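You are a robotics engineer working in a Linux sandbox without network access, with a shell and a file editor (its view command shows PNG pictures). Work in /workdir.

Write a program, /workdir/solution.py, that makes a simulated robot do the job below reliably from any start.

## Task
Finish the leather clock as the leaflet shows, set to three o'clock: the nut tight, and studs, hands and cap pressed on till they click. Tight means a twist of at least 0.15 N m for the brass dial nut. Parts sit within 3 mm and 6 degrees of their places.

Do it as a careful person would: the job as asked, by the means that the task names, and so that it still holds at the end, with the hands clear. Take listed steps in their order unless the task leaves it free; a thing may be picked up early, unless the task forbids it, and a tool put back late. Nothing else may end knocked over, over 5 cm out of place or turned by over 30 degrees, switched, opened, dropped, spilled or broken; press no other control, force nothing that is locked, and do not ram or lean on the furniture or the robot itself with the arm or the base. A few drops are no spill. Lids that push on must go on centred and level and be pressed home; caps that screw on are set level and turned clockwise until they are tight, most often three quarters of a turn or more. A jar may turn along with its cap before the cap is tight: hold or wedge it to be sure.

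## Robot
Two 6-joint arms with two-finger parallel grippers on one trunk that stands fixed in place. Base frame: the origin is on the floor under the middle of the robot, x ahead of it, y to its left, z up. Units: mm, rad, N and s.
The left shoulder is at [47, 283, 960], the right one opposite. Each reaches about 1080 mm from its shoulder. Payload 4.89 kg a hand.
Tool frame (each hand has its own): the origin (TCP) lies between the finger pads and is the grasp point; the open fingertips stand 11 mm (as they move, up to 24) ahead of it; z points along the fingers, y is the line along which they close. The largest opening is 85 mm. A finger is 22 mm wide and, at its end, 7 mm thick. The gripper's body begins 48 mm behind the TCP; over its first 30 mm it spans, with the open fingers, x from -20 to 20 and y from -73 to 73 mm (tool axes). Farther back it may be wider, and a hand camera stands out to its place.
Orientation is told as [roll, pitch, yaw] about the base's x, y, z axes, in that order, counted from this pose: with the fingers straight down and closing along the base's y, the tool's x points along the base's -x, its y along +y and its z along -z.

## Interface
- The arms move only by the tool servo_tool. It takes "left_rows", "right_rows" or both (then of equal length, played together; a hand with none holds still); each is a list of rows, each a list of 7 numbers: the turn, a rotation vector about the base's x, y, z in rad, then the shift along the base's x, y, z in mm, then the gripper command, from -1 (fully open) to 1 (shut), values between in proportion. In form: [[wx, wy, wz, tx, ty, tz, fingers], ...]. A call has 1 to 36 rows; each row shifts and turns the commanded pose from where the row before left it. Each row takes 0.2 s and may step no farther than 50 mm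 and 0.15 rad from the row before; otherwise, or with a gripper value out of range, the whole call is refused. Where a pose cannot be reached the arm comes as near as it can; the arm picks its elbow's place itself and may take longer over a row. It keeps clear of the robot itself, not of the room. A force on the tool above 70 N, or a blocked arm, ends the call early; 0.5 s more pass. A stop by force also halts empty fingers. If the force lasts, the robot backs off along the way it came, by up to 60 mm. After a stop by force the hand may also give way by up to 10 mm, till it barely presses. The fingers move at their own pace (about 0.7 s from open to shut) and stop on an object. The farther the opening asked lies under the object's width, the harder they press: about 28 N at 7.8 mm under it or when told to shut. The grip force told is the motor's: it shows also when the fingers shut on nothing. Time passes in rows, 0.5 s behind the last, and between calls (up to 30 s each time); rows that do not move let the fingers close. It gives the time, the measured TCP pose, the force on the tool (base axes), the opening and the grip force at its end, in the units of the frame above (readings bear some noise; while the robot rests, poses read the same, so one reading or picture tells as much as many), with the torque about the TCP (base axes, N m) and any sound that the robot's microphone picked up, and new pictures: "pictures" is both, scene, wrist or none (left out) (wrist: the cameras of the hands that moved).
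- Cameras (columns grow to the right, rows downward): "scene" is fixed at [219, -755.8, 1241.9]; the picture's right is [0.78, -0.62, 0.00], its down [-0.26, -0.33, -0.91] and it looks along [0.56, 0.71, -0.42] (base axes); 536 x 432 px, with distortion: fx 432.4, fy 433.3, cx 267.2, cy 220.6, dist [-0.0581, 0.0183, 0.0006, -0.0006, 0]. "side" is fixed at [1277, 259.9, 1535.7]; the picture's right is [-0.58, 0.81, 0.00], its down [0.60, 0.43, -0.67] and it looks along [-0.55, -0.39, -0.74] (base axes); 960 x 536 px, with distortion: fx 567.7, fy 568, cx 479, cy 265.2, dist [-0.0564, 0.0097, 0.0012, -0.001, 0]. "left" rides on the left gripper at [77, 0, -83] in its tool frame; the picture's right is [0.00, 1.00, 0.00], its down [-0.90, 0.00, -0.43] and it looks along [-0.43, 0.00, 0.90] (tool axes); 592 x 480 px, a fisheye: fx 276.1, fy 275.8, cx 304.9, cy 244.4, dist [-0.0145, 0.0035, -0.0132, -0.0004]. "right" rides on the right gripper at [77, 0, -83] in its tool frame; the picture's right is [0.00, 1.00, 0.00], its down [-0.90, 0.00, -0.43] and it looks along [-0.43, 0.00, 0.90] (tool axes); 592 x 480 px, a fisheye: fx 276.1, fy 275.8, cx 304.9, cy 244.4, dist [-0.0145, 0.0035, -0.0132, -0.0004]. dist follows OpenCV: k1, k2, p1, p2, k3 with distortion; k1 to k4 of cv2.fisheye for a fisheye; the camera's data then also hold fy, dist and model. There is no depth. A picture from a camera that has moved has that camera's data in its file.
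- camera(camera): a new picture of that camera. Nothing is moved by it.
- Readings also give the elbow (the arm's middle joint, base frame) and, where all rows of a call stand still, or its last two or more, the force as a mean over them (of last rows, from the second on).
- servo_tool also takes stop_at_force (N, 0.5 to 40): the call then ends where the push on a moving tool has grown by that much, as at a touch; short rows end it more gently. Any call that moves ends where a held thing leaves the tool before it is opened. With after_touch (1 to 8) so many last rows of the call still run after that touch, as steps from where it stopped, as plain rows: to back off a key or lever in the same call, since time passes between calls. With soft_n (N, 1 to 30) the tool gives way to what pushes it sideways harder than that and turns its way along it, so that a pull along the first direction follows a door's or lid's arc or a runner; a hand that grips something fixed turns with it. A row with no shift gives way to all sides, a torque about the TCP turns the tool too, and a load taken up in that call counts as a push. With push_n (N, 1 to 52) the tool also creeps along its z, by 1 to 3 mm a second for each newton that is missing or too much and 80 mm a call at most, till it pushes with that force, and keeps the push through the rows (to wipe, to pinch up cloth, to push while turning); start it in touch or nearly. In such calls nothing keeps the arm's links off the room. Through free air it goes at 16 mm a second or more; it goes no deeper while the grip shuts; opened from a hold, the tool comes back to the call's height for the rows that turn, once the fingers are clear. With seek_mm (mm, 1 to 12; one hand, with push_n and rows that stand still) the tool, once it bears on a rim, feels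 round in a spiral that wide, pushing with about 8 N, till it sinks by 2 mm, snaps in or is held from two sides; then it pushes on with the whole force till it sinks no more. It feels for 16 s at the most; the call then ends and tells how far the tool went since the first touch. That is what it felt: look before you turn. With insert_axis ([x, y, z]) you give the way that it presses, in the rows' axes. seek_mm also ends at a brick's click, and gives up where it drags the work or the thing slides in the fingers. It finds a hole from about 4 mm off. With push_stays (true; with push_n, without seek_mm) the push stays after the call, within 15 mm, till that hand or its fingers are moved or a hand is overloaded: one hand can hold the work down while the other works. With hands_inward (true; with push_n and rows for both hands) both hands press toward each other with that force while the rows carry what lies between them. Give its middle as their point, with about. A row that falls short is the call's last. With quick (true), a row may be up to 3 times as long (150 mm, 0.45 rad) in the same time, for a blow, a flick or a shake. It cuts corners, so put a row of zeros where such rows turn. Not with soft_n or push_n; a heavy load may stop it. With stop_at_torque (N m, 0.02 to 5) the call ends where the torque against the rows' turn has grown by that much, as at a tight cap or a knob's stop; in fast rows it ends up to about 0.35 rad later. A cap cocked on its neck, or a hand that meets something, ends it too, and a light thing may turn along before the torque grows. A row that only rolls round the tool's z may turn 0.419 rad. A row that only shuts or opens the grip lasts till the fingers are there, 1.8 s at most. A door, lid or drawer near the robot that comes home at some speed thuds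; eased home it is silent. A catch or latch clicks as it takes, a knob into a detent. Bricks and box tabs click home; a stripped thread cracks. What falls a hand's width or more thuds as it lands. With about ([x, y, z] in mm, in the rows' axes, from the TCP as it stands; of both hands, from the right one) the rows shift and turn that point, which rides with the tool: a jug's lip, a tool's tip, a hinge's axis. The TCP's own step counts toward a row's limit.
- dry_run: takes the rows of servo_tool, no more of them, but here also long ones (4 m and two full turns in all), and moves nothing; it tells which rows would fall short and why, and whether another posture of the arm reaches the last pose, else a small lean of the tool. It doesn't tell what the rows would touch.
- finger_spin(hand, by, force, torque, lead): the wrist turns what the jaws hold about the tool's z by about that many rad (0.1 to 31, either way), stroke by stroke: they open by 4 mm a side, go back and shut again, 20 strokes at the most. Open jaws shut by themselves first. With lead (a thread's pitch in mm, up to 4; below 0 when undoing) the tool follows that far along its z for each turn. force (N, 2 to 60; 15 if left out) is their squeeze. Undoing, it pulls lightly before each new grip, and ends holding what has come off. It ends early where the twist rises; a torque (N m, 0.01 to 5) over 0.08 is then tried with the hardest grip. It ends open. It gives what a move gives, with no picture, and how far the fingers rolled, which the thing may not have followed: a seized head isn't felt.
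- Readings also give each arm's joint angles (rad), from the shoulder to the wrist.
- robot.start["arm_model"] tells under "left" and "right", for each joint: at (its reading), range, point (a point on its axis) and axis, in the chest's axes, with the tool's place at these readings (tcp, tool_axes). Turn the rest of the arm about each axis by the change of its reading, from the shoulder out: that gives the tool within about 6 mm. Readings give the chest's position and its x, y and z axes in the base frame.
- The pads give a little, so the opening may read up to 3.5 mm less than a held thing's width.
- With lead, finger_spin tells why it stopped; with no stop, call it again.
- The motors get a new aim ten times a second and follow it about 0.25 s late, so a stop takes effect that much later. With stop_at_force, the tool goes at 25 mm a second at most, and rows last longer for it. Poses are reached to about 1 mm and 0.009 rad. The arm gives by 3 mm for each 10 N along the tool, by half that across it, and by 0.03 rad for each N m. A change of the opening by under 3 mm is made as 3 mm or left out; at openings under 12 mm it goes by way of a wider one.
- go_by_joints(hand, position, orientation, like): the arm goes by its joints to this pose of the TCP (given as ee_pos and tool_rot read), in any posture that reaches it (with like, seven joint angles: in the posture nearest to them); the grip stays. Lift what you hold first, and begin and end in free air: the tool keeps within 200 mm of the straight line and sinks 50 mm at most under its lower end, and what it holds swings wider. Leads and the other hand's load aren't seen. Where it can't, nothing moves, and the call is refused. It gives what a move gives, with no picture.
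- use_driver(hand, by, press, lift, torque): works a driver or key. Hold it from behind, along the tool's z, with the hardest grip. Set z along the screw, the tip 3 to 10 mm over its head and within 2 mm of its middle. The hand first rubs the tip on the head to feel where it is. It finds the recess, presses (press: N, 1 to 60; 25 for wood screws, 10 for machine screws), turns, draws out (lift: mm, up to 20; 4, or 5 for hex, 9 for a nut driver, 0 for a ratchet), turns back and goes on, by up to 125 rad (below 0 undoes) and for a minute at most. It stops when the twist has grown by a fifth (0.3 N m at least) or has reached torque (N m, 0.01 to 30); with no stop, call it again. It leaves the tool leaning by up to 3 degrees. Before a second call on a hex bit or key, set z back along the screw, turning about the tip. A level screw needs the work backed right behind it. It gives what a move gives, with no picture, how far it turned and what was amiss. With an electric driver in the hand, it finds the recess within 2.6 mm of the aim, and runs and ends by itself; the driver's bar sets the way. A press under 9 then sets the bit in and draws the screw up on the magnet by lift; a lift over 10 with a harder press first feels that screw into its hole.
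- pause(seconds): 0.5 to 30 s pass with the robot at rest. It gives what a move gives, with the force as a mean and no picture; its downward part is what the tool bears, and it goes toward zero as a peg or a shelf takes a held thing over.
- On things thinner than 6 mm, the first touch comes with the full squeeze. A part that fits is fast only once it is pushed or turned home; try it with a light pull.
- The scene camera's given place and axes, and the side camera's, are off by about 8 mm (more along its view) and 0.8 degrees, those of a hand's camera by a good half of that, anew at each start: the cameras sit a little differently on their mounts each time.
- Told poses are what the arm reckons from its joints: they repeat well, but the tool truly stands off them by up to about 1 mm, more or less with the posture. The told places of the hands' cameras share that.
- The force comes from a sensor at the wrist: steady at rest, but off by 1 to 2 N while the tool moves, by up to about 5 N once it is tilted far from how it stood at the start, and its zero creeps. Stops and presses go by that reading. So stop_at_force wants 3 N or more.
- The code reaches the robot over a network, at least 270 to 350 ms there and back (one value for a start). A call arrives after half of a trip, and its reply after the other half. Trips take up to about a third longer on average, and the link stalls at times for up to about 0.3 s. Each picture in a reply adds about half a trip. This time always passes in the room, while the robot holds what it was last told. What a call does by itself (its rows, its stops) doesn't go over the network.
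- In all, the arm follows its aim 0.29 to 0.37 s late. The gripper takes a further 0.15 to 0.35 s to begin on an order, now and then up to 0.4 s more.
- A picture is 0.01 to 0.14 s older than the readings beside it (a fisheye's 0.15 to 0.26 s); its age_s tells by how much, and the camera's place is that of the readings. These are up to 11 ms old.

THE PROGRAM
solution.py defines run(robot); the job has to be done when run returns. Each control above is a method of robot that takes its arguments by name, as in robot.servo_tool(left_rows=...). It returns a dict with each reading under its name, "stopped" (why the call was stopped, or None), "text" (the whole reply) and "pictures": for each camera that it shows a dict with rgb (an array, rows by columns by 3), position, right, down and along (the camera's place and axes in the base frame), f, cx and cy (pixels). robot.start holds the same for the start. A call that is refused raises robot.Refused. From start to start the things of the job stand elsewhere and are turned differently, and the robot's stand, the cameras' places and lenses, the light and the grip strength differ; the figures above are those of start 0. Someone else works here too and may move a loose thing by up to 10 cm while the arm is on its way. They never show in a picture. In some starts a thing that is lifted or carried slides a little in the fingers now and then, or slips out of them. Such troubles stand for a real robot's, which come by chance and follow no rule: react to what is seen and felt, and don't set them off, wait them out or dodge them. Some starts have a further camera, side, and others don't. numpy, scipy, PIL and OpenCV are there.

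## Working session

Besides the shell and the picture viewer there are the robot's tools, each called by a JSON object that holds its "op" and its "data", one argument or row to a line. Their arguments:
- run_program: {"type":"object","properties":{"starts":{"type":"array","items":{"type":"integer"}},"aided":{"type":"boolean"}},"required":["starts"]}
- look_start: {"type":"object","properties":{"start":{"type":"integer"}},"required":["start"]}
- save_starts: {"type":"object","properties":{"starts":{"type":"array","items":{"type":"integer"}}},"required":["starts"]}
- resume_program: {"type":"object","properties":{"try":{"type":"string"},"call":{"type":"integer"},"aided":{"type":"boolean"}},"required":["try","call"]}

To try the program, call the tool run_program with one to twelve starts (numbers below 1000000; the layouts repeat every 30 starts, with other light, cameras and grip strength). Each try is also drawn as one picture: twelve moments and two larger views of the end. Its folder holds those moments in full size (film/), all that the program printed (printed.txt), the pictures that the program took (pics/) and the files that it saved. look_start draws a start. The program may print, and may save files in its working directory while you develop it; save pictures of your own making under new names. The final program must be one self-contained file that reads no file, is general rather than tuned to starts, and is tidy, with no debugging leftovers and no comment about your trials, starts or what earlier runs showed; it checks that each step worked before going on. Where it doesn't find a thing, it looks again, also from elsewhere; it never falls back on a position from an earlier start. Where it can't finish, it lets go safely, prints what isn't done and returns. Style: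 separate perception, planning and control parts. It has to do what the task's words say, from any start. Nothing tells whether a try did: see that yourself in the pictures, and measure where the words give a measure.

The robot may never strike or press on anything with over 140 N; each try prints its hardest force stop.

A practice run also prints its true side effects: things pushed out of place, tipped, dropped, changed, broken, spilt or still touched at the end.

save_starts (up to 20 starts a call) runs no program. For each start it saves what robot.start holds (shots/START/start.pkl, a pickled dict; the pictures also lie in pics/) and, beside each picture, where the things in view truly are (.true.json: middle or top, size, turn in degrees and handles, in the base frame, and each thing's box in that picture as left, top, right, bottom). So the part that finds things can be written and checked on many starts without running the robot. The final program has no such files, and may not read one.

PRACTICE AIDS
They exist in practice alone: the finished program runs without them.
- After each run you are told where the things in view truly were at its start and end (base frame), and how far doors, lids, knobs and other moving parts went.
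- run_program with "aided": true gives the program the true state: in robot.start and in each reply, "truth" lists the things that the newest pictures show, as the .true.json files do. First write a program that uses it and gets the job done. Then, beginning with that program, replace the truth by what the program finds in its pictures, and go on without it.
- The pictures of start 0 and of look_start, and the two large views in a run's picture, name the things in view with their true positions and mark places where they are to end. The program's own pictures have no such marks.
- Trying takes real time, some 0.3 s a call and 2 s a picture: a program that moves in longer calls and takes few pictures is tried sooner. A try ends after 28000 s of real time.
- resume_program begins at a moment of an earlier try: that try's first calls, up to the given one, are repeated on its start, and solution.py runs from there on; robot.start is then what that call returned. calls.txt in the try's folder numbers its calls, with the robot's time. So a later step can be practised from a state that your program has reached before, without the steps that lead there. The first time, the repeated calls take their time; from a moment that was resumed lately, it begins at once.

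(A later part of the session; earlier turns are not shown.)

```bash
cd /workdir && cat src/c2_parts.py
```

```text
def attitudes(tilt, bearings, spins=(0,), span=360):
    return [about(2, np.radians(b)) @ about(1, np.radians(tilt)) @ about(2, np.radians(spin))
            for b in np.arange(bearings) * span / bearings for spin in spins]


class Shape:
    """A kind of part as points on its faces and edges. Its origin is the middle of the face that seats, z points up."""

    def __init__(self, name, count, profile, guesses, rests, wall, square=False, blade=None, streaked=False, step=1.3):
        self.name, self.count, self.square, self.blade, self.step = name, count, square, blade, step
        self.guesses, self.rests, self.wall = np.array(guesses), np.radians(rests), wall
        self.radius = max(r for r, _, _ in profile)
        self.top, self.pin = max(z for _, z, _ in profile), -min(z for _, z, _ in profile)
        self.face_rows, self.edge_rows = [], []
        self.add_body(np.array(profile, float))
        if blade:
            self.add_blade(np.array(blade, float))
        faces, edges = np.vstack(self.face_rows).astype(np.float32), np.vstack(self.edge_rows).astype(np.float32)
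        self.points, self.normals, self.areas, self.material = faces[:, :3], faces[:, 3:6], faces[:, 6], faces[:, 7].astype(int)
        self.marks, self.tangents, self.sides = np.vstack([self.points, edges[:, :3]]), edges[:, 3:6], (edges[:, 6:9], edges[:, 9:])
        self.creased = ((self.sides[0] * self.sides[1]).sum(1) < 0.88) | streaked & (np.abs(unit(self.tangents)[:, 2]) > 0.99)
        self.middle = np.array([0, 0, self.top / 2])
        self.reach = np.linalg.norm(self.points - self.middle, axis=1).max()

    def shares(self, length, scale=1.0):
        count = int(np.ceil(length / self.step / scale))
        return (np.arange(count)[:, None] + 0.5) / max(count, 1)

    def add_edge(self, first, last, one_side, other_side):
        shares = self.shares(np.linalg.norm(last - first), 1.6)
        rest = np.r_[(last - first) / max(len(shares), 1), one_side, other_side]
        self.edge_rows.append(np.c_[first + shares * (last - first), np.tile(rest, (len(shares), 1))])

    def add_body(self, profile):
        slopes = unit(np.diff(profile[:, :2], axis=0))
        for i, (first, second) in enumerate(zip(profile, profile[1:])):
            sides = 4 if self.square and second[2] == BLACK else 8 if first[0] < 3 and second[0] < 3 else 16
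            half = np.tan(np.pi / sides)
            length = np.linalg.norm((second - first)[:2])
            for angle in np.arange(sides) * 2 * np.pi / sides:
                out, across = heading(angle), heading(angle + np.pi / 2)
                normal, beside, before = (slopes[k, 0] * UP - slopes[k, 1] * heading(a)
                                          for k, a in ((i, angle), (i, angle + 2 * np.pi / sides), (i - 1, angle)))
                self.add_edge(*(r * (out + half * across) + z * UP for r, z, _ in (first, second)), normal, beside)
                self.add_edge(*(first[0] * (out + k * across) + first[1] * UP for k in (-half, half)), normal, before)
                for r, z, _ in first + self.shares(length) * (second - first):
                    along = (2 * self.shares(2 * r * half) - 1) * half
                    normals = normal + (sides > 4) * -slopes[i, 1] * along * across
                    area = 2 * r * half * length / len(along) / len(self.shares(length))
                    self.face_rows.append(np.c_[r * (out + along * across) + z * UP, unit(normals), np.full((len(along), 2), (area, second[2]))])

    def add_blade(self, outline):
        for x in np.arange(self.radius + self.step / 2, outline[-1, 0], self.step):
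            half = np.interp(x, *outline.T)
            ys = (2 * self.shares(2 * half)[:, 0] - 1) * half
            self.face_rows += [[[x, y, z, 0, 0, up, 2 * half / len(ys) * self.step, BLACK]] for y in ys for z, up in ((1.5, 1), (0, -1))]
        for first, second in zip(outline, outline[1:]):
            for side in (-1, 1):
                self.add_edge(*(np.array([x, side * y, 0.75]) for x, y in (first, second)), UP, -UP)


def ring_profile(inner, outer, height, material):
    return [(r, z, material) for r, z in ((inner, height), (outer, height), (outer, 0), (inner, 0), (inner, height))]


def hand_shape(name, hub, hole, blade):
    pitch, roll = np.radians([(0, 0), (11, 0), (23, 0), (-11, 0), (-22, 0), (-40, 0),
                              (0, 180), (-15, 180), (0, 90), (0, -90), (-15, 90), (-15, -90)]).T
    guesses = (about(2, np.radians(np.arange(0, 360, 6)))[:, None] @ about(1, pitch) @ about(0, roll)).reshape(-1, 3, 3)
    return Shape(name, 1, ring_profile(hole, hub, 8, BLACK), guesses, [0], (0, 8), blade=blade)


def ring_shape(name, hole, radius, height, material, step):
    return Shape(name, 1, ring_profile(hole, radius, height, material), attitudes(0, 1) + attitudes(25, 8) + attitudes(90, 12, span=180), [0],
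                 (0, height), step=step)


PIN = [(2.4, -6.8, SILVER), (1.25, -8, SILVER), (0, -8, SILVER)]
TURQUOISE = Shape(
    "turquoise stud", 1,
    [(0, 13.5, TEAL), (3.5, 13.1, TEAL), (7, 11.3, TEAL), (9.3, 8.5, TEAL), (11, 8.2, SILVER), (11, 0, SILVER), (2.4, 0, SILVER)] + PIN,
    attitudes(0, 1) + attitudes(40, 12) + attitudes(90, 16) + attitudes(147, 12) + attitudes(180, 1), [0, 39.4, 90], (0, 8.2))
PYRAMID = Shape(
    "pyramid stud", 3, [(0, 13, BLACK), (9, 8, BLACK), (9, 0, BLACK), (2.4, 0, BLACK)] + PIN,
    attitudes(0, 8, span=90) + attitudes(20, 8, (0, 30, 60)) + attitudes(46, 24, (0, 45)) + attitudes(90, 24) + attitudes(151, 24),
    [0, 45.9, 90], (0, 8), square=True)
ROUND = Shape(
    "round stud", 8, [(0, 12, SILVER), (3, 12, SILVER), (6.4, 11.1, SILVER), (8, 9.3, SILVER), (8, 0, SILVER), (2.4, 0, SILVER)] + PIN,
    attitudes(0, 1) + attitudes(50, 16) + attitudes(90, 24) + attitudes(130, 16) + attitudes(166, 6), [90, 0, 49.8], (0, 9.3), step=1.1)
ROSETTE = ring_shape("rosette", 5.3, 26.2, 8, RED, 2.2)
NUT = ring_shape("nut", 5, 13.5, 9, BRASS, 1.5)
HOUR_HAND = hand_shape("hour hand", 8.5, 3.5, [(9, 2), (31, 2), (39, 6.2), (54, 0)])
MINUTE_HAND = hand_shape("minute hand", 7.5, 2.5, [(8, 2), (46, 2), (54, 6), (72, 0)])
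CAP = Shape(
    "cap", 1, [(r, z, BRASS) for r, z in ((0, 12), (3, 11.5), (5.3, 10.3), (6.5, 9), (6.5, 0), (1.4, 0), (1.4, 0.3))],
    attitudes(0, 1) + attitudes(90, 12) + attitudes(159, 6), [0, 90], (0, 8), streaked=True, step=1.0)
SHAPES = (TURQUOISE, PYRAMID, ROUND, ROSETTE, NUT, HOUR_HAND, MINUTE_HAND, CAP)


class Part:
    def __init__(self, shape, pose, score=0.0, fill=1.0, trust=0.0):
        self.shape, self.pose, self.score, self.fill, self.merit, self.trust = shape, pose, score, fill, score, trust
        self.sure, self.failed_grips, self.empty_grips = True, 0, 0

    @property
    def middle(self):
        return self.pose.apply(self.shape.middle)

    @property
    def points(self):
        return self.pose.apply(self.shape.points)

    @property
    def tilt(self):
        return np.arccos(np.clip(self.pose.R[2, 2], -1, 1))


def edge_field(rgb):
    """The direction of the edges as a doubled angle, so that both senses agree; longest on an edge's crest."""
    light = blur(np.log(rgb + 20), 0.8)
    slope = np.gradient(light, axis=0) + 1j * np.gradient(light, axis=1)
    doubled = -(slope ** 2).mean(-1)
    doubled /= cv2.dilate(np.abs(doubled).astype(np.float32), disc(3)) + EDGE_FLOOR ** 2
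    return np.dstack([doubled.real, doubled.imag])


EDGE_FLOOR, EDGE_WORTH, PIN_WORTH, USUAL_BONUS = 0.03, 2.0, 2.0, 0.08


class Fitter:
    """Fits a kind of part to what several pictures show around one place."""
    CELL = 0.75

    def __init__(self, shape, place, views, scene, others=(), leeway=9.0):
        self.shape, self.shifts = shape, int(leeway / (2 * self.CELL))
        self.floor, self.support, self.dial = scene.floor, scene.support, scene.dial
        self.half = int(1.15 * shape.reach / (2 * self.CELL)) + 5
        size = 2 * (2 * (self.half + self.shifts) + 1)
        steps = (np.arange(size) - (size - 1) / 2) * self.CELL
        self.place = np.array(place, float)
        grid = level_grid(place[0] + steps, place[1] + steps, place[2])
        materials, layer = np.unique(shape.material, return_inverse=True)
        self.layer = np.r_[layer, np.full(len(shape.tangents), len(materials))]
        self.corner, self.crops, self.strange = grid[0, 0], [], []
        for view in views:
            looks, seen = view.sample(grid, scene.materials(view))
            trust = (seen & ~scene.screen.hides(grid, view.pose.p) & ~self.taken(others, view.pose.p, size)).astype(np.float32)[..., None]
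            layers = [np.dstack([looks[..., m], np.ones_like(trust)]) for m in materials] + [edge_field(view.sample(grid)[0])]
            self.strange.append(np.minimum(looks[..., [SILVER, BRASS, RED, TEAL]].sum(-1) + ramp(looks[..., BLACK], 0.6, 1), 1) * trust[..., 0])
            self.crops.append((view.pose.p, np.array([blur(layer * trust, 0.7) for layer in layers])))

    def taken(self, others, eye, size):
        """The cells of a crop that other parts fill."""
        mask = np.zeros((size, size), np.uint8)
        for other in others:
            rays = other.points - eye
            cells = np.round((eye + rays * (self.corner[2] - eye[2]) / rays[:, 2:] - self.corner)[:, :2] / self.CELL).astype(int)
            mask[tuple(cells[((cells >= 0) & (cells < size)).all(1)].T)] = 1
        return cv2.dilate(mask, disc(2)) > 0

    def outline(self, middles, axes, eye):
        """For poses: where each of the shape's marks falls in a crop, and what the two channels of its layer count there."""
        shape, axes = self.shape, axes.astype(np.float32)
        sight = unit(eye - middles).astype(np.float32)
        own = np.einsum("bi,bij->bj", sight, axes)
        facing = own @ shape.normals.T
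        area = shape.areas * np.maximum(facing, 0) / sight[:, 2:]
        mirrored = 2 * facing * (axes[:, 2] @ shape.normals.T) - sight[:, 2:]
        shows = np.where(shape.material == SILVER, ramp(mirrored, -0.35, 0.45), np.float32(1))
        one, other = (own @ side.T > 0 for side in shape.sides)
        along = axes @ shape.tangents.T
        x, y = (along[:, i] - along[:, 2] * (sight[:, i] / sight[:, 2])[:, None] for i in (0, 1))
        worth = EDGE_WORTH * np.where(shape.creased, one | other, one ^ other) / (np.hypot(x, y) + np.float32(1e-6))
        weights = np.array([np.c_[2 * area * shows, worth * (x * x - y * y)], np.c_[-area * shows * shows, worth * 2 * x * y]])
        if shape.pin:
            below = shape.marks[:, 2] < 0
            x, y, z = shape.marks[below].T
            x, y = (c - z * (own[:, i] / (own[:, 2] + np.float32(1e-6)))[:, None] for i, c in enumerate((x, y)))
            clear = ramp((np.maximum(np.abs(x), np.abs(y)) if shape.square else np.hypot(x, y)) - shape.radius, -0.5, 0.5)
            in_front = (own[:, 2:] < 0) * np.where(shape.square, PIN_WORTH, np.nonzero(below)[0] >= len(shape.points))
            weights[..., below] *= PIN_WORTH * clear + in_front * (1 - clear)
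        rays = axes @ (shape.marks - shape.middle).T.astype(np.float32) + (middles - eye)[..., None].astype(np.float32)
        cells = rays[:, :2] * (np.float32(self.corner[2] - eye[2]) / rays[:, 2:]) + (eye - self.corner)[:2, None].astype(np.float32)
        return cells / np.float32(self.CELL), weights

    def scores(self, middles, axes):
        """The area that each pose explains less the area that speaks against it, and the area that is in sight."""
        gain, in_sight, faces = 0.0, 0.0, len(self.shape.points)
        for eye, layers in self.crops:
            cells, weights = self.outline(middles, axes, eye)
            size = layers.shape[1]
            rows = np.clip(cells[:, 0], 0, size - 1) + (self.layer * size).astype(np.float32)
            found = cv2.remap(layers.reshape(-1, size, 2), np.ascontiguousarray(cells[:, 1]), rows, cv2.INTER_LINEAR)
            second = weights[1] * found[..., 1]
            gain, in_sight = gain + (weights[0] * found[..., 0] + second).sum(1), in_sight - second[:, :faces].sum(1)
        return gain / len(self.crops), in_sight / len(self.crops)

    def crowding(self, part):
        """The share of the band around a fit that is not bare bench either."""
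        shares = []
        for (eye, _), strange in zip(self.crops, self.strange):
            own = self.taken([part], eye, len(strange)).astype(np.uint8)
            band = cv2.dilate(own, disc(6)) > cv2.dilate(own, disc(1))
            shares.append(strange[band].sum() / (band.sum() + 1))
        return np.mean(shares)

    def unrest(self, middles, axes):
        """How far poses float above the bench or sink into it."""
        points = (self.shape.points[::3] - self.shape.middle) @ np.swapaxes(axes, 1, 2) + middles[:, None]
        return (np.maximum((self.floor.at(points) - points[..., 2]).max(1) + 0.1, 0)
                + np.maximum((points[..., 2] - self.support.at(points)).min(1) - 0.5, 0))

    def resting(self, axes, level):
        return level + 0.2 - (axes[:, 2] @ (self.shape.points - self.shape.middle).T).min(1)

    def scores_by_shift(self, middles, axes):
        """The poses' scores at every shift within the leeway, on a coarse grid."""
        width, total = 2 * self.half + 1, np.zeros((len(axes), (2 * self.shifts + 1) ** 2))
        for eye, layers in self.crops:
            coarse = np.array([cv2.resize(layer, None, fx=0.5, fy=0.5, interpolation=cv2.INTER_AREA) for layer in layers])
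            windows = sliding_window_view(np.moveaxis(coarse, -1, 0), (2 * self.shifts + 1,) * 2, (2, 3)).reshape(2, -1, total.shape[1])
            for first in range(0, len(axes), 120):
                some = np.s_[first:first + 120]
                cells, weights = self.outline(middles[some], axes[some], eye)
                cells = np.clip(np.round((cells - 0.5) / 2).astype(np.int32) - self.shifts, 0, width - 1)
                bins = (self.layer * width + cells[:, 0]) * width + cells[:, 1]
                for weight, window in zip(weights, windows):
                    used = weight != 0
                    starts = np.r_[0, np.cumsum(used.sum(1))]
                    total[some] += csr_matrix((weight[used], bins[used], starts), (len(bins), len(window)), np.float32) @ window
        return total / len(self.crops)

    def first_guesses(self, levels, count):
        """The best of the usual attitudes, each at its best shift."""
        axes = np.concatenate([self.shape.guesses] * len(levels))
        middles = np.tile(self.place, (len(axes), 1))
        middles[:, 2] = self.resting(axes, np.repeat(levels, len(self.shape.guesses)))
        total = self.scores_by_shift(middles, axes)
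        shifts = np.stack(np.unravel_index(total.argmax(1), (2 * self.shifts + 1,) * 2), 1)
        middles[:, :2] += (shifts - self.shifts) * 2 * self.CELL
        order = np.argsort(np.minimum(self.unrest(middles, axes), 4) * 2 - total.max(1))
        chosen = [order[np.abs(axes[order, 2, 2] - np.cos(self.shape.rests[0])).round(2).argmin()]]
        for i in order[:12 * count]:
            if len(chosen) < count and all(np.abs(axes[i] - axes[j])[:, 0 if self.shape.blade else 2:].max() > 0.4 for j in chosen):
                chosen.append(i)
        return [(middles[i], axes[i]) for i in chosen]

    def refine(self, middle, axes, spread, rounds=9):
        """Improves a pose by sampling around it; the spread is for its place (mm) and its turns about the room's axes."""
        rng = np.random.default_rng(0)
        spread = np.array(spread, float) * np.r_[1, 1, 1, np.full(3, 1 / self.shape.reach)]
        ranks = np.log(10.5 / np.arange(1, 11))
        for _ in range(rounds):
            steps = rng.normal(size=(20, 6)) * spread
            steps = np.vstack([steps, -steps])
            middles, turned = middle + steps[:, :3], turn(steps[:, 3:]) @ axes
            best = steps[np.argsort(1.5 * self.unrest(middles, turned) ** 2 - self.scores(middles, turned)[0])[:10]]
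            step = ranks @ best / ranks.sum()
            middle, axes = middle + step[:3], turn(step[3:]) @ axes
            spread = 0.5 * spread + 0.45 * np.sqrt(ranks @ best ** 2 / ranks.sum())
        gain, most = self.scores(middle[None], axes[None])
        score = gain[0] - 1.5 * self.unrest(middle[None], axes[None])[0] ** 2
        return Part(self.shape, Pose(middle - axes @ self.shape.middle, axes), score, score / (most[0] + 10))

    def settled(self, part):
        """The same fit in the nearest attitude that rests on flat ground, where that explains the pictures as well."""
        tilt = self.shape.rests[np.abs(self.shape.rests - part.tilt).argmin()]
        if abs(tilt - part.tilt) > 0.3:
            return part
        axis = part.pose.R[:, 2]
        axes = turn(unit(np.cross(UP, axis)) * (tilt - part.tilt)) @ part.pose.R
        if self.shape.square and tilt > 0:
            axes = axes @ about(2, wrap(bearing(axes[2]), np.pi / 2))
        lowest = part.points[part.points[:, 2].argmin()]
        height = self.resting(axes[None], self.support.at(lowest))[0]
        steady = self.refine(np.r_[part.middle[:2], height], axes, (0.7, 0.7, 0, 0, 0, 1.5), 7)
        flat = np.ptp(self.support.at(part.points)) < 1
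        return steady if steady.score > (0.8 if flat else 0.93) * part.score else part

    def best_resting(self, part):
        """The best of all attitudes in a fit's place, for a part that looks much the same however it lies."""
        heights = self.resting(self.shape.guesses, self.floor.at(part.middle))
        fits = [self.refine(np.r_[part.middle[:2], height], axes, (0.7, 0.7, 0, 0, 0, 1.5), 7) for height, axes in zip(heights, self.shape.guesses)]
        return max(fits + [part], key=lambda fit: fit.score * (0.72 if fit is part else 0.9 if abs(fit.tilt - np.pi / 2) < 0.1 else 1))

    def fit(self, tries=3, expected=None):
        near = self.floor.at(self.place + level_grid(range(-9, 10, 3), range(-9, 10, 3), 0))
        levels = [level for level in np.unique(near) if abs(level + 8 - self.place[2]) < 14] or [self.place[2] - 8]
        parts = [self.refine(middle, axes, (1, 1, 1, 2.5, 2.5, 2)) for middle, axes in self.first_guesses(levels, tries)]
        usual = self.shape.rests[0]
        part = self.settled(max(parts, key=lambda part: part.score * (1 + USUAL_BONUS * (abs(part.tilt - usual) < 0.25))))
        if expected:
            likely = self.settled(self.refine(np.r_[part.middle[:2], expected.middle[2]] if overlap(part, expected) else expected.middle,
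                                              expected.pose.R, (1.5, 1.5, 0.3, 1, 1, 2)))
            part = likely if likely.score * (1 + expected.trust) > part.score else part
            part = self.best_resting(part) if self.shape is CAP else part
        part.merit = part.score * np.clip(part.fill / 0.7, 0, 1) * ramp(self.crowding(part), 0.65, 0.15) * (not self.dial.teeters(part))
        return part


def best_views(views, place, relief, count):
    """The views that show a place most steeply and closely."""
    patch = place + level_grid((-8, 0, 8), (-8, 0, 8), 0)
    worth = [np.mean(view.sample(patch)[1] & ~relief.hides(patch, view.pose.p)) / np.linalg.norm(view.pose.p - place) ** 2
             for view in views]
    return [views[i] for i in np.argsort(worth)[::-1][:count] if worth[i] > 0]


def look_alikes(shape, looks, cell):
    """Cells where something of this kind may lie, the likeliest first."""
    own = looks[..., np.unique(shape.material[shape.points[:, 2] >= 0])].max(-1)
    own = blur(own - 0.6 * looks[..., SILVER] * (BLACK in shape.material), 0.55 * shape.radius / cell)
    peaks = np.argwhere((own >= cv2.dilate(own, disc(8 / cell))) & (own > 0.15))
    return peaks[np.argsort(-own[tuple(peaks.T)])]


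def assign(fits, wanted):
    """The fits that together explain most, one to a place and no more of a kind than is wanted."""
    fits = sorted((part for part in fits if part.merit > 8), key=lambda part: -part.merit)
    slots = [shape for shape, count in wanted.items() for _ in range(count)]
    sites, table = [], np.zeros((len(fits), len(slots)))
    choice = {}
    for part in fits:
        site = next((i for i, first in enumerate(sites) if overlap(part, first)), len(sites))
        sites += [part] * (site == len(sites))
        for slot, shape in enumerate(slots):
            if shape is part.shape and not table[site, slot]:
                table[site, slot], choice[site, slot] = part.merit, part
    return [choice[pair] for pair in zip(*linear_sum_assignment(table, maximize=True)) if pair in choice]


def overlap(part, other):
    return min(np.linalg.norm((a.points - b.middle)[:, :2], axis=1).min() / b.shape.radius for a, b in ((part, other), (other, part))) < 0.3


def stands_at(part, home):
    return part.tilt < 0.3 and np.linalg.norm((part.pose.p - home.p) * [1, 1, 0.5]) < 2.5


def looks_bare(view, part):
    """Whether a picture shows nothing but even ground where a part should be."""
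    steps = np.arange(-part.shape.radius - 2, part.shape.radius + 2)
    rgb, seen = view.sample(part.middle + level_grid(steps, steps, 0))
    return seen.all() and np.ptp(np.percentile(blur(np.log(rgb + 15), 1), (4, 96), (0, 1)), axis=0).max() < 0.24


def other_end(part, scene):
    """Where a clock hand's hub would lie if its fit were the wrong way round."""
    place = part.pose.apply([part.shape.blade[-2][0], 0, 0])
    return np.r_[place[:2], max(scene.floor.at(place), scene.bench.table) + 8]


def find_parts(wanted, views, scene, known=(), margin=70.0, near=None):
    """Searches the mat and the table around it, or just the neighbourhood of a place, for so many parts of each kind."""
    cell, bench = 1.5, scene.bench
    grid = bench.pose.apply(level_grid(np.arange(-margin, MAT_DEPTH + margin, cell),
                                       np.arange(-MAT_HALF - margin, MAT_HALF + margin, cell), 0))
    grid[..., 2] = np.maximum(scene.floor.at(grid), bench.table) + 7
    looks, weight = mean_over(views, map(scene.materials, views), grid, relief=scene.screen)
    taken = Relief(bench.sheets)
    for part in known:
        taken.add_points(part.points)
    looks *= (ramp(weight, 0, 0.2) * (taken.grown(2).at(grid) == 0))[..., None]
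    if near is not None:
        looks *= np.linalg.norm((grid - near)[..., :2], axis=-1, keepdims=True) < 160

    def fitted(shape, place, others):
        chosen = best_views(views, place, scene.screen, 5)
        if not chosen:
            return Part(shape, Pose(place, np.eye(3)))
        part = Fitter(shape, place, chosen, scene, others, 6.0).fit(2)
        part.merit *= ramp(bench.beyond_mat(part.middle), 1.1 * margin, 0.4 * margin) * ramp(len(chosen), 0.7, 2.5)
        return part

    places = [(shape, grid[tuple(peak)]) for shape, count in wanted.items() if count
              for peak in look_alikes(shape, looks, cell)[:shape.count + 8]]
    fits = [fitted(shape, place, known) for shape, place in places]
    fits += [fitted(part.shape, other_end(part, scene), known) for part in assign(fits, wanted) if part.shape.blade]
    found = assign(fits, wanted)
    for shape, place in places:
        close = [part for part in found if np.linalg.norm(part.points - place, axis=1).min() < shape.radius + 12
                 and np.linalg.norm(part.middle - place) > part.shape.radius + 3]
        if close and not shape.blade:
            fits.append(fitted(shape, place, list(known) + close))
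    return assign(fits, wanted)


def map_clutter(views, bench, parts, least_size):
    """Heights of what stands around the mat and is none of the parts: low things beside it, leaning sheets behind it."""
    grid = level_grid(Relief.XS[::2], Relief.YS[::2], bench.table)
    strange = [np.minimum(bench.materials(view).sum(-1), 1) for view in views]
    (low, weight), (high, _) = (mean_over(views, strange, grid + rise * UP, 0.45) for rise in (3, 35))
    own = Relief(np.zeros_like(bench.ground.heights))
    for part in parts:
        own.add_points(part.points)
    at_parts = own.grown(4).at(grid) > 0
    outside = (bench.beyond_mat(grid) > 6) & (grid[..., 0] > bench.table_edge + 15) & ~at_parts
    low, high = (((layer[..., 0] > 0.55) & outside).astype(np.uint8) for layer in (low, high))
    local = bench.pose.inverse().apply(grid)
    behind = local[..., 0] > MAT_DEPTH + 22
    things = cv2.morphologyEx(cv2.morphologyEx(low | high, cv2.MORPH_OPEN, disc(2)), cv2.MORPH_CLOSE, disc(2))
    things = np.where(at_parts, cv2.dilate(things, disc(4)), cv2.dilate(things, disc(1)))
    things *= (local[..., 0] < MAT_DEPTH) | (np.abs(local[..., 1]) > MAT_HALF + 10)
    _, labels, stats, _ = cv2.connectedComponentsWithStats(cv2.morphologyEx(low * behind, cv2.MORPH_OPEN, disc(1)))
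    sheets = (labels > 0) & (2 * stats[:, 2:4].max(1) > least_size)[labels] | behind & (weight < 0.02)
    depth = 2 * np.cumsum(np.maximum.accumulate(cv2.dilate(sheets.astype(np.uint8), np.ones((3, 9))), 0), 0).astype(np.float32)
    depth = np.maximum(depth, cv2.dilate(depth * (depth > 40), np.ones((1, 35))))
    heights = things * (bench.table + 41), (depth > 0) * (bench.table + np.minimum(1.75 * depth + 4, 245))
    return [cv2.resize(layer.astype(np.float32), None, fx=2, fy=2, interpolation=cv2.INTER_NEAREST) for layer in heights]
```

```bash
cd /workdir && sed -n 1,250p src/c4_plan.py
```

```text
HOVER, CEILING, FLOOR_GAP, LEAST_ROOM = 45.0, 80.0, 1.2, 0.12
LOWEST_PITCH, SEAT_LEAN, BLADE_RAISED, ON_ITS_RIM = np.radians([19, 35, -48, 30])
WRIST_BALL = 62 * np.vstack([np.sin(a) * CIRCLE[::step] - np.cos(a) * UP for a, step in ((0, 48), (0.5, 8), (1, 4), (1.5, 4))])


class Seat:
    """A part's place on the dial. It first meets its hole or shaft `entry` mm above home and slides freely down to `slack`."""

    def __init__(self, shape, place, entry, slack, turn_from_noon=0.0, press_opening=0.0, label=""):
        self.shape, self.entry, self.slack, self.press_opening = shape, entry, slack, press_opening
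        self.pose, self.name = Pose(place, about(2, turn_from_noon)), shape.name + label


def stud_seat(shape, hour):
    return Seat(shape, HOLE_CIRCLE * heading(-hour * HOUR), 8, 1.8, label=f" at {hour} o'clock")


SEATS = ([stud_seat(TURQUOISE, 12)] + [stud_seat(PYRAMID, hour) for hour in (3, 6, 9)]
         + [stud_seat(ROUND, hour) for hour in range(1, 12) if hour % 3]
         + [Seat(ROSETTE, 0 * UP, 16.5, 0, 0, 20), Seat(NUT, 8 * UP, 8.5, 3, 0, 14), Seat(HOUR_HAND, 17.5 * UP, 8.5, 1.5, -3 * HOUR, 8.5),
            Seat(MINUTE_HAND, 26.3 * UP, 8.2, 1.5, 0, 6), Seat(CAP, 34.1 * UP, 5.9, 1)])


def like_turns(shape):
    """The turns about its own axis that leave a part looking the same."""
    count = 1 if shape.blade else 4 if shape.square else 24
    return about(2, np.arange(count) * 2 * np.pi / count)


@lru_cache(None)
def gripper_points(width):
    """Points on the fingers' ends, on their knuckles and on the gripper's body, ever farther apart."""
    shares = np.linspace(0, 1, 40)[:, None, None, None]
    points = np.vstack([(piece + shares * (piece[:, None] - piece)).reshape(-1, 3) for piece in gripper_pieces(width)])
    zones = np.digitize(fingertip(width) - points[:, 2], (25, 52))
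    return [points[zones == zone][np.unique(np.round(points[zones == zone] / spacing), axis=0, return_index=True)[1]]
            for zone, spacing in enumerate((5, 8, 14))]


def placed(p, R, points):
    return np.swapaxes(R.astype(np.float32) @ points.T.astype(np.float32), -1, -2) + p[..., None, :].astype(np.float32)


def gap_over(relief, points):
    return (points[..., 2] - relief.at(points)).min(-1)


def wrist_points(side, p, R, q):
    """Points on the undersides of the three wrist housings."""
    mirror = MIRROR if side == "left" else np.eye(3)
    pitch = (q[:, 1] + q[:, 2] - q[:, 3])[:, None]
    last = p - HAND_LENGTH * R[:, :, 2]
    middle = last - WRIST_LINK * (np.cos(pitch) * heading(q[:, 0]) @ mirror - np.sin(pitch) * UP)
    first = middle - SIDE_STEP * heading(q[:, 0] + np.pi / 2) @ mirror
    return np.concatenate([centre[:, None] + WRIST_BALL for centre in (last, middle, first)], 1)


class Space:
    """The room that is left for the arms."""
    BATCH = 2000

    def __init__(self, relief):
        self.relief = relief
        self.wide = Relief(cv2.dilate(relief.heights, np.ones((15, 15), np.uint8)))
        self.wider = Relief(cv2.dilate(relief.heights, np.ones((31, 31), np.uint8)))

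    @cached_property
    def near(self):
        return {margin: self.relief.grown(margin) for margin in (1, 3, 5)}

    def headroom(self, side, p, R, points):
        """How far the tool's points and the wrist stay above things."""
        q, _ = joints_for(side, p, R)
        return np.minimum(gap_over(self.wide, placed(p, R, points)), gap_over(self.wider, wrist_points(side, p, R, q)))

    def costs(self, side, p, R, width, opening):
        """How awkward tool poses are for closing or opening the fingers; infinite where they can't be taken."""
        if len(p) > self.BATCH:
            return np.concatenate([self.costs(side, p[first:first + self.BATCH], R[first:first + self.BATCH], width, opening)
                                   for first in range(0, len(p), self.BATCH)])
        cost = np.full(len(p), np.inf)
        tips = np.array([(x, y, fingertip(width)) for x in (-11, 11) for y in (-width / 2 - 7, width / 2 + 7)])
        at = np.nonzero((R[:, 2, 2] < -np.sin(LOWEST_PITCH)) & (np.abs(R[:, 2, 1]) < 0.62))[0]
        at = at[gap_over(self.relief, placed(p[at], R[at], tips)) > FLOOR_GAP]
        room = np.min([joints_for(side, p[at] + offset, R[at])[1] for offset in (0, -HOVER * R[at, :, 2], HOVER * UP)], 0)
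        at, room = at[room > LEAST_ROOM], room[room > LEAST_ROOM]
        ends, knuckles, body = gripper_points(round(opening))
        free = self.headroom(side, p[at], R[at], body[::5]) > 2
        at, room = at[free], room[free]
        ends = placed(p[at], R[at], np.vstack([ends, gripper_points(round(width))[0][::2]]))
        gaps = {margin: gap_over(relief, ends) for margin, relief in self.near.items()}
        cost[at] = (ramp(room, 0.6, LEAST_ROOM) + 0.5 * (np.arccos(np.minimum(-R[at, 2, 2], 1)) ** 2 + (R[at, 2, 1] / 0.25) ** 2)
                    + 0.4 * (gaps[5] < FLOOR_GAP) + 1.6 * (gaps[3] < FLOOR_GAP) + 0.5 * ramp(gaps[1], 2.5, FLOOR_GAP))
        cost[at[gaps[1] < FLOOR_GAP]] = np.inf
        at = at[gaps[1] >= FLOOR_GAP]
        knuckles = placed(p[at], R[at], knuckles)
        clear = np.minimum(self.headroom(side, p[at], R[at], body), gap_over(self.near[3], knuckles))
        cost[at] += np.where(clear > 2, 0.5 * ramp(np.minimum(clear, gap_over(self.wide, knuckles)), 8, 2), np.inf)
        return cost


def sight_cost(R):
    """How badly the hand's camera sees what lies before the fingers, for being too low."""
    return np.where(R[..., 2, 0] < -0.5, np.inf, 1.5 * ramp(R[..., 2, 0], 0, -0.5) ** 2)


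class Grips:
    """Ways to hold a part between the pads, as tool poses in the part's own frame."""

    def __init__(self, p, R, widths, costs):
        self.p, self.R, self.widths, self.own_costs = p, R, widths, costs
        self.leans = np.arccos(np.clip(-R[:, 2, 2], -1, 1))
        self.lowest = p[:, 2] + R[:, 2, 2] * fingertip(widths) - 11 * np.abs(R[:, 2, 0])

    def __getitem__(self, index):
        return Pose(self.p[index], self.R[index])

    def only(self, which):
        return Grips(self.p[which], self.R[which], self.widths[which], self.own_costs[which])

    def costs(self, space, side, places, axes, play, lifts=0.0, blind=False):
        """A table of costs, with a row for each pose of the part and a column for each grip. Unless blind, the camera must look down."""
        p = placed(places + np.zeros((len(axes), 3)), axes, self.p) + np.multiply.outer(lifts, UP)
        R = axes[:, None] @ self.R
        table = np.empty(p.shape[:2])
        for width in np.unique(self.widths):
            same = self.widths == width
            table[:, same] = space.costs(side, p[:, same].reshape(-1, 3), R[:, same].reshape(-1, 3, 3),
                                         width, width + 2 * play).reshape(len(axes), -1)
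        return table if blind else table + sight_cost(R)


def single_grip(tool, width):
    return Grips(tool.p[None], tool.R[None], np.array([width]), np.zeros(1))


def pad_depths(p, R, width, points):
    """How far inside the pads' outline points lie, for each tool pose."""
    seen = (points - p[:, None]) @ R
    return np.minimum(11 - np.abs(seen[..., 0]), fingertip(width) - seen[..., 2])


@lru_cache(None)
def true_grips(shape):
    """Grips on opposite walls, which leave the part in a known pose in the hand."""
    leans = np.radians(np.r_[-170:-40:10, -40:41:5, 50:181:10])
    spins = np.radians(np.arange(0, 360, 15)) if shape.blade else [0.0]
    lean, spin, depth, shift = (a.ravel() for a in np.meshgrid(leans, spins, (-0.5, 1, 2, 3.2, 4.5, 6.5), (-8.5, -6, -3, 0, 3, 6, 8.5)))
    width = 2 * shape.radius
    R = about(2, spin) @ about(1, lean) @ DOWNWARD
    p = np.mean(shape.wall) * UP - R[:, :, 0] * shift[:, None] - R[:, :, 2] * (fingertip(width) - depth)[:, None]
    wall = level_grid(np.linspace(-6, 6, 5) * shape.square, [0], 0) + np.linspace(*shape.wall, 9)[:, None] * UP
    hold = np.clip(pad_depths(p, R, width, wall.reshape(-1, 3)), 0, 5).mean(1)
    return Grips(p, R, np.full(len(p), width), 2.5 * ramp(hold, 3.2, 1) ** 2 + np.abs(shift) / 30).only(hold > 1.1)


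def rough_grips(part, space, side, rng):
    """Grips across any two sides of a part as it lies, also by the pads' edges: good enough to carry it to a better place."""
    spin, lean, roll, depth, shift = rng.uniform((0, -0.9, -0.3, -3, -17), (2 * np.pi, 0.9, 0.3, 6, 17), (30000, 5)).T
    R, shape = about(2, spin) @ about(0, roll) @ about(1, lean) @ DOWNWARD, part.shape
    p = part.middle - R[:, :, 0] * shift[:, None] + R[:, :, 2] * (depth - fingertip(0))[:, None]
    likely = np.nonzero(np.isfinite(sight_cost(R)) & (joints_for(side, p, R)[1] > LEAST_ROOM))[0]
    edges = np.array([(x, y, fingertip(0) - back) for x in (-11, 11) for y in (-1, 1) for back in range(0, 36, 4)]) * [1, shape.radius + 5, 1]
    likely = likely[gap_over(space.near[1], placed(p[likely], R[likely], edges)) > 0][:1200]
    R, depth, shift = part.pose.R.T @ R[likely], depth[likely], shift[likely]
    body = (shape.marks[shape.marks[:, 0] <= shape.radius + 0.5] - shape.middle).astype(np.float32)
    x, y, z = (R[:, :, axis].astype(np.float32) @ body.T for axis in range(3))
    inside = np.minimum(11 - np.abs(x + np.float32(shift[:, None])), np.float32(depth[:, None]) - z)
    surely, maybe = (np.array([np.where(inside > margin, out, -99).max(1) for out in (y, -y)]) for margin in (1.2, -1.3))
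    slope, share = (maybe - surely).max(0) / 2.5, (inside > 0).mean(1)
    touches = [ramp(out - most[:, None], -1.2, 0) * (inside > 1.2) + np.float32(1e-9) for out, most in zip((y, -y), surely)]
    one, other = (touch @ body / touch.sum(1, keepdims=True) for touch in touches)
    skew = np.linalg.norm(np.cross(unit(one - other), R[:, :, 1]), axis=1)
    widths = np.clip(2 * np.ceil(maybe.sum(0) / 2 - 0.2), 0, 80)
    p = shape.middle + np.einsum("nij,nj->ni", R, np.c_[-shift, (maybe[0] - maybe[1]) / 2, depth - fingertip(widths)])
    costs = 3 * skew + 4 * slope + 2.5 * ramp(share, 0.65, 0.15) ** 2
    return Grips(p, R, widths, costs).only((share > 0.15) & (slope < 0.7) & (skew < 0.7) & (surely.sum(0) > 7))


class Move:
    """One carry: which hand takes a part how, and where it sets it down (nowhere, if it goes to its seat).

    `cost` counts the whole way to the seat, `risk` the taking alone. With `pull`, the part is only dragged that far."""

    def __init__(self, cost, risk=np.inf, side=None, taken=None, grip=None, width=0.0, play=0.0, rest=None, pull=None):
        self.cost, self.risk, self.side, self.taken, self.grip = cost, risk, side, taken, grip
        self.width, self.opening, self.rest, self.pull = width, width + 2 * play, rest, pull


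def cheapest(moves):
    return min(moves, key=lambda move: move.cost, default=Move(np.inf))


def seat_poses(space, side, seat, dial, grips):
    """For each way round that a part may be seated and each grip: the cost, and how far above home the fingers let it go."""
    gaps = np.maximum(seat.slack, 1.7 - grips.lowest)
    home = dial.pose @ seat.pose
    axes = home.R @ like_turns(seat.shape)
    usable = (grips.leans < (0.05 if seat.shape is NUT else SEAT_LEAN + 0.01)) & (gaps < seat.entry - 3.2)
    table = np.full((len(axes), len(gaps)), np.inf)
    if usable.any():
        table[:, usable] = grips.only(usable).costs(space, side, home.p, axes, 3, gaps[usable] + 2 * (seat.shape is NUT))
    return axes, table + 1.5 * ramp(seat.entry - gaps, 6, 3.2) + 1.5 * grips.leans ** 2, gaps


class Planner:
    """Chooses the next carry of a part toward its seat."""
    PLAY, DETOUR = 4.0, 1.5

    def __init__(self, scene, part, seat, chance=0.0, likely_side=None):
        self.scene, self.part, self.seat, self.shape, self.chance = scene, part, seat, part.shape, chance
        self.space = Space(scene.obstacles(part))
        self.rng = np.random.default_rng()
        self.seating, self.taking = {}, {}
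        self.bother = {side: 0.6 * (likely_side not in (None, side)) for side in SIDES}
        self.open_space = Space(scene.obstacles(part, blade=False)) if self.shape.blade else self.space
        self.spots = self.free_spots()

    def free_spots(self):
        """Bare places on the mat, with room around them."""
        bench, part = self.scene.bench, self.part
        spots = bench.pose.apply(level_grid(np.arange(30, 320, 15), np.arange(-330, 331, 15), 0).reshape(-1, 3))
        bare = np.abs(self.open_space.relief.heights - bench.level) < 0.5
        room = cv2.distanceTransform((self.open_space.relief.heights < bench.level + 0.5).astype(np.uint8), cv2.DIST_L2, 3)
        cells = self.space.relief.cells(spots)
        local = bench.pose.inverse().apply(spots)
        usable = bare[cells] & (room[cells] > self.shape.radius + 18) & ((local[:, 0] > LABEL[1] + 20) | (np.abs(local[:, 1]) > LABEL[3] + 20))
        worth = np.minimum(room[cells], 70) - 0.15 * local[:, 0] - 0.02 * np.linalg.norm(spots - part.middle, axis=1)
        chosen = []
        for order, count in ((np.argsort(-worth[usable]), 7), (np.argsort(self.exposure(spots[usable])), 9)):
            for spot in spots[usable][order]:
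                if len(chosen) < count and all(np.linalg.norm(spot - other) > 70 for other in chosen):
                    chosen.append(spot)
        return np.array(chosen)

    def exposure(self, places):
        """How much a carry to these places risks, by its length and by ending near the table's edge."""
        return (0.0015 * np.linalg.norm(places - self.part.middle, axis=-1)
                + 0.6 * ramp(places[..., 0] - self.scene.bench.table_edge, 130, 50))

    def upright_axes(self):
        """The part's axes, turned about its own axis so that y is level where its shape allows."""
        axes = self.part.pose.R
        return frame(axes[:, 2], -UP) if len(like_turns(self.shape)) > 4 and self.part.tilt > 0.03 else axes

    def take(self, side, play):
        """The grips by which a hand can take the part, with the cost of each and the part's axes that go with it."""
        if (side, play) not in self.taking:
```

```bash
cd /workdir && sed -n 251,480p src/c4_plan.py
```

```text
            grips, axes = true_grips(self.shape), self.upright_axes() @ like_turns(self.shape)
            table = grips.costs(self.space, side, self.part.pose.p, axes, play) + grips.own_costs + 0.6 * (self.PLAY - play)
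            table += self.bother[side] + self.chance * self.rng.random(table.shape)
            usable = np.isfinite(table.min(0))
            self.taking[side, play] = grips.only(usable), table.min(0)[usable], axes[table.argmin(0)[usable]]
        return self.taking[side, play]

    def straight_to_seat(self, side, play):
        grips, costs, axes = self.take(side, play)
        if not len(costs) or np.abs(self.shape.rests - self.part.tilt).min() > 0.03:
            return Move(np.inf)
        whole = costs + seat_poses(self.open_space, side, self.seat, self.scene.dial, grips)[1].min(0)
        best = whole.argmin()
        return Move(whole[best], costs[best], side, Pose(self.part.pose.p, axes[best]), grips[best], grips.widths[best], play)

    def rest_poses(self, tilt):
        """The part's places and axes as it would rest at the free spots, where that leaves it clear of everything."""
        axes = about(2, np.arange(12) * HOUR) @ about(1, tilt)
        heights = 0.6 - (axes[:, 2] @ self.shape.points.T).min(1)
        places = (self.spots[:, None] - axes @ self.shape.middle * [1, 1, 0] + heights[:, None] * UP).reshape(-1, 3)
        axes = np.tile(axes, (len(self.spots), 1, 1))
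        points = placed(places, axes, self.shape.points[::3])
        clear = (gap_over(self.open_space.wide, points) > 0) & (self.scene.bench.beyond_mat(points).max(1) == 0)
        return places[clear], axes[clear]

    def onward_costs(self, places, axes):
        """What it would cost to take the part from each of these poses to its seat."""
        costs = np.full(len(axes), np.inf)
        for side in SIDES:
            if side not in self.seating:
                grips = true_grips(self.shape)
                grips = grips.only((grips.own_costs < 1.5) & ((np.abs(grips.R[:, 1, 1]) > 0.99) | (self.shape.blade is None)))
                seating = seat_poses(self.open_space, side, self.seat, self.scene.dial, grips)[1].min(0) + grips.own_costs
                self.seating[side] = grips.only(np.isfinite(seating)), seating[np.isfinite(seating)]
            grips, seating = self.seating[side]
            for flip in (0.0, np.pi) if len(seating) and not self.shape.blade else (0.0,) * bool(len(seating)):
                costs = np.minimum(costs, (grips.costs(self.open_space, side, places, axes @ about(2, flip), self.PLAY) + seating).min(1))
        return costs

    def set_down(self, side, play, places, axes, further):
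        """The best carry to one of these poses, given what each would cost further on."""
        grips, costs, taken = self.take(side, play)
        further = further + self.exposure(places)
        keep = np.argsort(further)[:16]
        keep = keep[np.isfinite(further[keep])]
        if not len(costs) or not len(keep):
            return Move(np.inf)
        flips = about(2, np.array([0.0] if self.shape.blade else [0, np.pi]))
        places, axes = np.repeat(places[keep], len(flips), 0), (axes[keep, None] @ flips).reshape(-1, 3, 3)
        ranked = np.argsort(costs)
        kinds = np.round(grips.R[ranked].reshape(-1, 9)[:, [2, 5, 8]], 2)
        few = np.concatenate([ranked[(kinds == kind).all(1)][:2 if self.shape.blade else 14] for kind in np.unique(kinds, axis=0)])
        tips = places[:, 2:] + axes[:, 2] @ (grips.p + grips.R[:, :, 2] * fingertip(grips.widths)[:, None])[few].T
        drops = np.clip(self.scene.bench.level + 2 - tips + 11 * np.abs(axes[:, 2] @ grips.R[few, :, 0].T), 0, 4)
        table = (0.5 * grips.only(few).costs(self.open_space, side, places, axes, self.PLAY, drops, True) + costs[few] + 0.5 * drops
                 + np.repeat(further[keep], len(flips))[:, None])
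        row, column = np.unravel_index(table.argmin(), table.shape)
        best = few[column]
        return Move(table.min(), costs[best], side, Pose(self.part.pose.p, taken[best]), grips[best], grips.widths[best], play,
                    Pose(places[row] + drops[row, column] * UP, axes[row]))

    def by_way_of_rest(self, play):
        """A carry to a pose from which the part can go to its seat, or falls upright; failing that, to one that is nearer upright."""
        if not any(len(self.take(side, play)[1]) for side in SIDES):
            return Move(np.inf)
        moves = []
        if self.part.tilt > 2.2 if self.shape.blade else not self.shape.pin and 0.8 < self.part.tilt < 2.2:
            places, axes = self.rest_poses(BLADE_RAISED if self.shape.blade else ON_ITS_RIM)
            moves += [self.set_down(side, play, places, axes, self.DETOUR + self.rng.random(len(places))) for side in SIDES]
        for tilt in self.shape.rests:
            places, axes = self.rest_poses(tilt)
            further = self.onward_costs(places, axes) + self.DETOUR + 1.2 * (tilt == 0 and self.shape.pin > 0)
            if tilt < self.part.tilt - 0.3:
                further = np.minimum(further, 9 + tilt)
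            moves += [self.set_down(side, play, places, axes, further + self.chance * self.rng.random(len(further))) for side in SIDES]
        return cheapest(moves)

    def put_aside(self, side, grips, costs, play):
        """The best carry to a free spot as the part lies, turned about the vertical at most."""
        few, pose = np.argsort(costs)[:20], self.part.pose
        if not np.isfinite(costs).any() or not len(self.spots):
            return Move(np.inf)
        axes = np.tile(about(2, np.arange(6) * np.pi / 3) @ pose.R, (len(self.spots), 1, 1))
        places = np.repeat(self.spots, 6, 0) - axes @ self.shape.middle * [1, 1, 0] + (2 + pose.p[2] - self.part.points[:, 2].min()) * UP
        table = 0.3 * grips.only(few).costs(self.open_space, side, places, axes, play, blind=True) + costs[few]
        table += 3 * self.exposure(places)[:, None]
        table += 5 * (np.linalg.norm(places - self.part.middle, axis=1, keepdims=True) < 60) * (self.seat is not None)
        table[gap_over(self.open_space.wide, placed(places, axes, self.shape.points[::3])) < 0] = np.inf
        row, column = np.unravel_index(table.argmin(), table.shape)
        best = few[column]
        return Move(table.min(), costs[best], side, pose, grips[best], grips.widths[best], play, Pose(places[row], axes[row]))

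    def roughly_aside(self, play):
        moves, pose = [], self.part.pose
        for side in SIDES * 9:
            grips = rough_grips(self.part, self.space, side, self.rng)
            own = grips.own_costs + 0.6 * (self.PLAY - play) + self.bother[side] + self.chance * self.rng.random(len(grips.p))
            moves.append(self.put_aside(side, grips, grips.costs(self.space, side, pose.p, pose.R[None], play)[0] + own, play))
            if len(moves) > 3 and cheapest(moves).risk < 2.5:
                break
        return cheapest(moves)

    def drag(self, count=20000):
        """A short pull with shut fingertips on the part's top, toward where it has more room."""
        points, relief = self.part.points, self.open_space.relief
        top = points[points[:, 2] > points[:, 2].max() - 0.6].mean(0)
        room = cv2.distanceTransform((relief.heights < points[:, 2].min() + 3).astype(np.uint8), cv2.DIST_L2, 5)
        way, length, spin, lean, roll, x, y = self.rng.uniform(
            (0, 7, 0, 0, -0.15, -10, -4), (2 * np.pi, 11, 2 * np.pi, 0.55, 0.15, 10, 4), (count, 7)).T
        pulls = length[:, None] * heading(way)
        on_way = room[relief.cells(self.part.middle + np.linspace(0, 1, 5)[:, None, None] * pulls)]
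        usable = (on_way.min(0) > on_way[0] - 1) & (self.part.middle[0] + pulls[:, 0] > self.scene.bench.table_edge + 20)
        R = about(2, spin) @ about(0, roll) @ about(1, -lean) @ DOWNWARD
        x = np.where(lean < 0.1, x, 11 + np.minimum(x / 3, self.shape.radius * np.sin(lean) / 2))
        p = top - np.einsum("nij,nj->ni", R, np.c_[x, y, np.full(count, fingertip(0))])
        R = R @ about(2, np.pi * (np.arange(count) % 2))
        own = sight_cost(R) + np.abs(y) / 4 + 0.3 * np.maximum(x - 10, 0) + 0.05 * length + 0.25 * np.maximum(30 - on_way[-1], 0)
        p, R, pulls, own = (some[usable] for some in (p, R, pulls, own))
        moves = []
        for side in SIDES if len(p) else ():
            costs = sum(self.open_space.costs(side, p + shift, R, 0, 0) for shift in (0, pulls)) / 2 + own + self.bother[side]
            best = costs.argmin()
            touch = self.part.pose.inverse() @ Pose(p[best], R[best])
            moves.append(Move(costs[best], 0, side, self.part.pose, touch, pull=pulls[best]))
        return cheapest(moves)

    def topple(self):
        """A sideways push with shut fingertips that lays a clock hand from its edge onto its back."""
        axes = self.part.pose.R
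        if not self.shape.blade or abs(axes[2, 1]) < 0.8:
            return Move(np.inf)
        way = -unit(axes[:, 2] * [1, 1, 0])
        R = frame(-UP, np.cross(UP, way)) @ about(2, np.array([0, np.pi]))
        p = np.tile(self.part.middle + (self.shape.radius + 0.5 + fingertip(0)) * UP - 15 * way, (2, 1))
        return cheapest([Move(cost, 0, side, self.part.pose, self.part.pose.inverse() @ Pose(p[0], tool_axes), pull=16 * way)
                         for side in SIDES for tool_axes, cost in zip(R, self.space.costs(side, p - 5 * UP, R, 0, 0) + self.bother[side])])

    def onward(self, play):
        best = cheapest([self.straight_to_seat(side, play) for side in SIDES])
        return best if best.cost < 3.3 else cheapest([best, self.by_way_of_rest(play)])

    def next_move(self):
        """The first of these ways that is easy enough, else the least risky: onward, just aside, or a drag."""
        tried = []
        for way, handicap in ((self.topple, 1.5 * self.chance), (lambda: self.onward(self.PLAY), 0), (lambda: self.onward(self.PLAY / 2), 0),
                              (lambda: self.roughly_aside(self.PLAY), 1), (lambda: self.roughly_aside(self.PLAY / 2), 1), (self.drag, 8 + self.chance * self.rng.normal())):
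            move = way()
            if np.isfinite(move.cost):
                tried.append((move.risk + handicap, len(tried), move))
                if min(tried)[0] < 3.5:
                    break
        return min(tried)[2] if tried else None


def plan_press(scene, seat, likely_side):
    """Which hand presses a part home with its fingertips, astride the shaft if need be, and the tool's last pose on the dial."""
    relief, dial = scene.obstacles(), scene.dial
    relief.heights[relief.cells(dial.centre + level_grid(range(-5, 6), range(-5, 6), 0))] -= SHAFT_HEIGHT * (not seat.shape.pin)
    space, most = Space(relief), 28 if seat.shape.pin else 8
    spin, lean = (np.radians(a.ravel()) for a in np.meshgrid(np.arange(0, 360, 15), np.arange(-most, most + 1, 4)))
    R, home = about(2, spin) @ about(1, lean) @ DOWNWARD, dial.pose @ seat.pose
    crown = seat.shape.points[seat.shape.points[:, 0] <= seat.shape.radius] @ home.R.T
    height = (R[:, :, 2] @ crown.T / R[:, 2:, 2]).max(1)
    p = home.p + height[:, None] * UP - R[:, :, 2] * fingertip(seat.press_opening) + R[:, :, 1] * 3.5 * seat.shape.square
    costs = np.array([space.costs(side, p + 2 * UP, R, seat.press_opening, seat.press_opening) + 12 * lean ** 2
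                      + 0.5 * (side != likely_side) + 0.1 * np.abs(joints_for(side, p, R)[0][:, 5]) for side in SIDES])
    side, best = np.unravel_index(costs.argmin(), costs.shape)
    return (SIDES[side], dial.pose.inverse() @ Pose(p[best], R[best])) if np.isfinite(costs.min()) else None


class Guess:
    """Where a hole may lie around its reckoned place, given the places where it was not."""

    def __init__(self, spread, capture):
        self.places, self.capture = level_grid(np.arange(-7, 7.1, 0.25), np.arange(-7, 7.1, 0.25), 0), capture
        self.odds = (1 + (self.places ** 2).sum(-1) / spread ** 2 / 3) ** -2.5

    def likeliest(self):
        return self.places.reshape(-1, 3)[blur(self.odds, 2 * self.capture).argmax()]

    def rule_out(self, place):
        self.odds *= 1 - 0.93 * np.exp(-(np.linalg.norm((self.places - place)[..., :2], axis=-1) / self.capture) ** 4)


def route(side, start, goal, space, points, low=False):
    """Tool poses that lead up, across and to above a goal, with the wrist's joints turning evenly on the way.

    A low route follows the ground as closely as the space allows."""
    first, last = (joints_for(side, pose.p, pose.R)[0] for pose in (start, goal))
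    count = int(np.ceil(max(np.abs(last - first).max() / 0.12, np.linalg.norm(goal.p - start.p) / (10 if low else 40), 1)))
    shares = np.linspace(0, 1, count + 1)[:, None]
    p, R = start.p + shares * (goal.p - start.p), tool_axes_for(side, first + shares * (last - first))
    p[1:-1, 2] -= 200 * low
    inward = (MIRROR @ BASE if side == "left" else BASE) - p
    for _ in range(40):
        p[:, 2] += np.maximum(-space.headroom(side, p, R, points), 0)
        short = joints_for(side, p, R)[0][:, 2] < 0.14
        if not short.any():
            break
        p[short] += 4 * unit(inward[short] * [1, 1, 0])
    if low:
        p[:, 2] = maximum_filter1d(p[:, 2], 3)
    return [Pose(*pose) for pose in zip(p, R)]


def viewpoint(side, start, eyes, eye_costs, target, space, spin=None):
    """A tool pose that puts the camera at one of the eyes with the target in good view, or None."""
    turns, nods, rolls = (np.radians(a.ravel()) for a in np.meshgrid(np.arange(0, 360, 15), (-16, -6, 4, 12, 20), (-30, -15, 0, 15, 30)))
    R = frame((target - eyes)[:, None], -heading(turns)) @ (about(1, nods) @ about(0, rolls))
    p = eyes[:, None] - R @ CAMERA_MOUNT.p
    q, room = joints_for(side, p, R)
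    motion = 0.5 * np.abs(q - joints_for(side, start.p, start.R)[0]).max(-1) if spin is None else 3 * np.abs(q[..., 5] - spin)
    cost = (np.reshape(eye_costs, (-1, 1)) + ((nods - 0.15) / 0.3) ** 2 + (rolls / 0.5) ** 2 + motion).ravel()
    order = np.argsort(cost)
    order = order[room.ravel()[order] > 0.15][:4000]
    points = np.vstack(gripper_points(85))[::3]
    for first in range(0, len(order), 200):
        batch = order[first:first + 200]
        free = batch[space.headroom(side, p.reshape(-1, 3)[batch], R.reshape(-1, 3, 3)[batch], points) > 0]
        if len(free):
            return Pose(p.reshape(-1, 3)[free[0]], R.reshape(-1, 3, 3)[free[0]])
    return None
```

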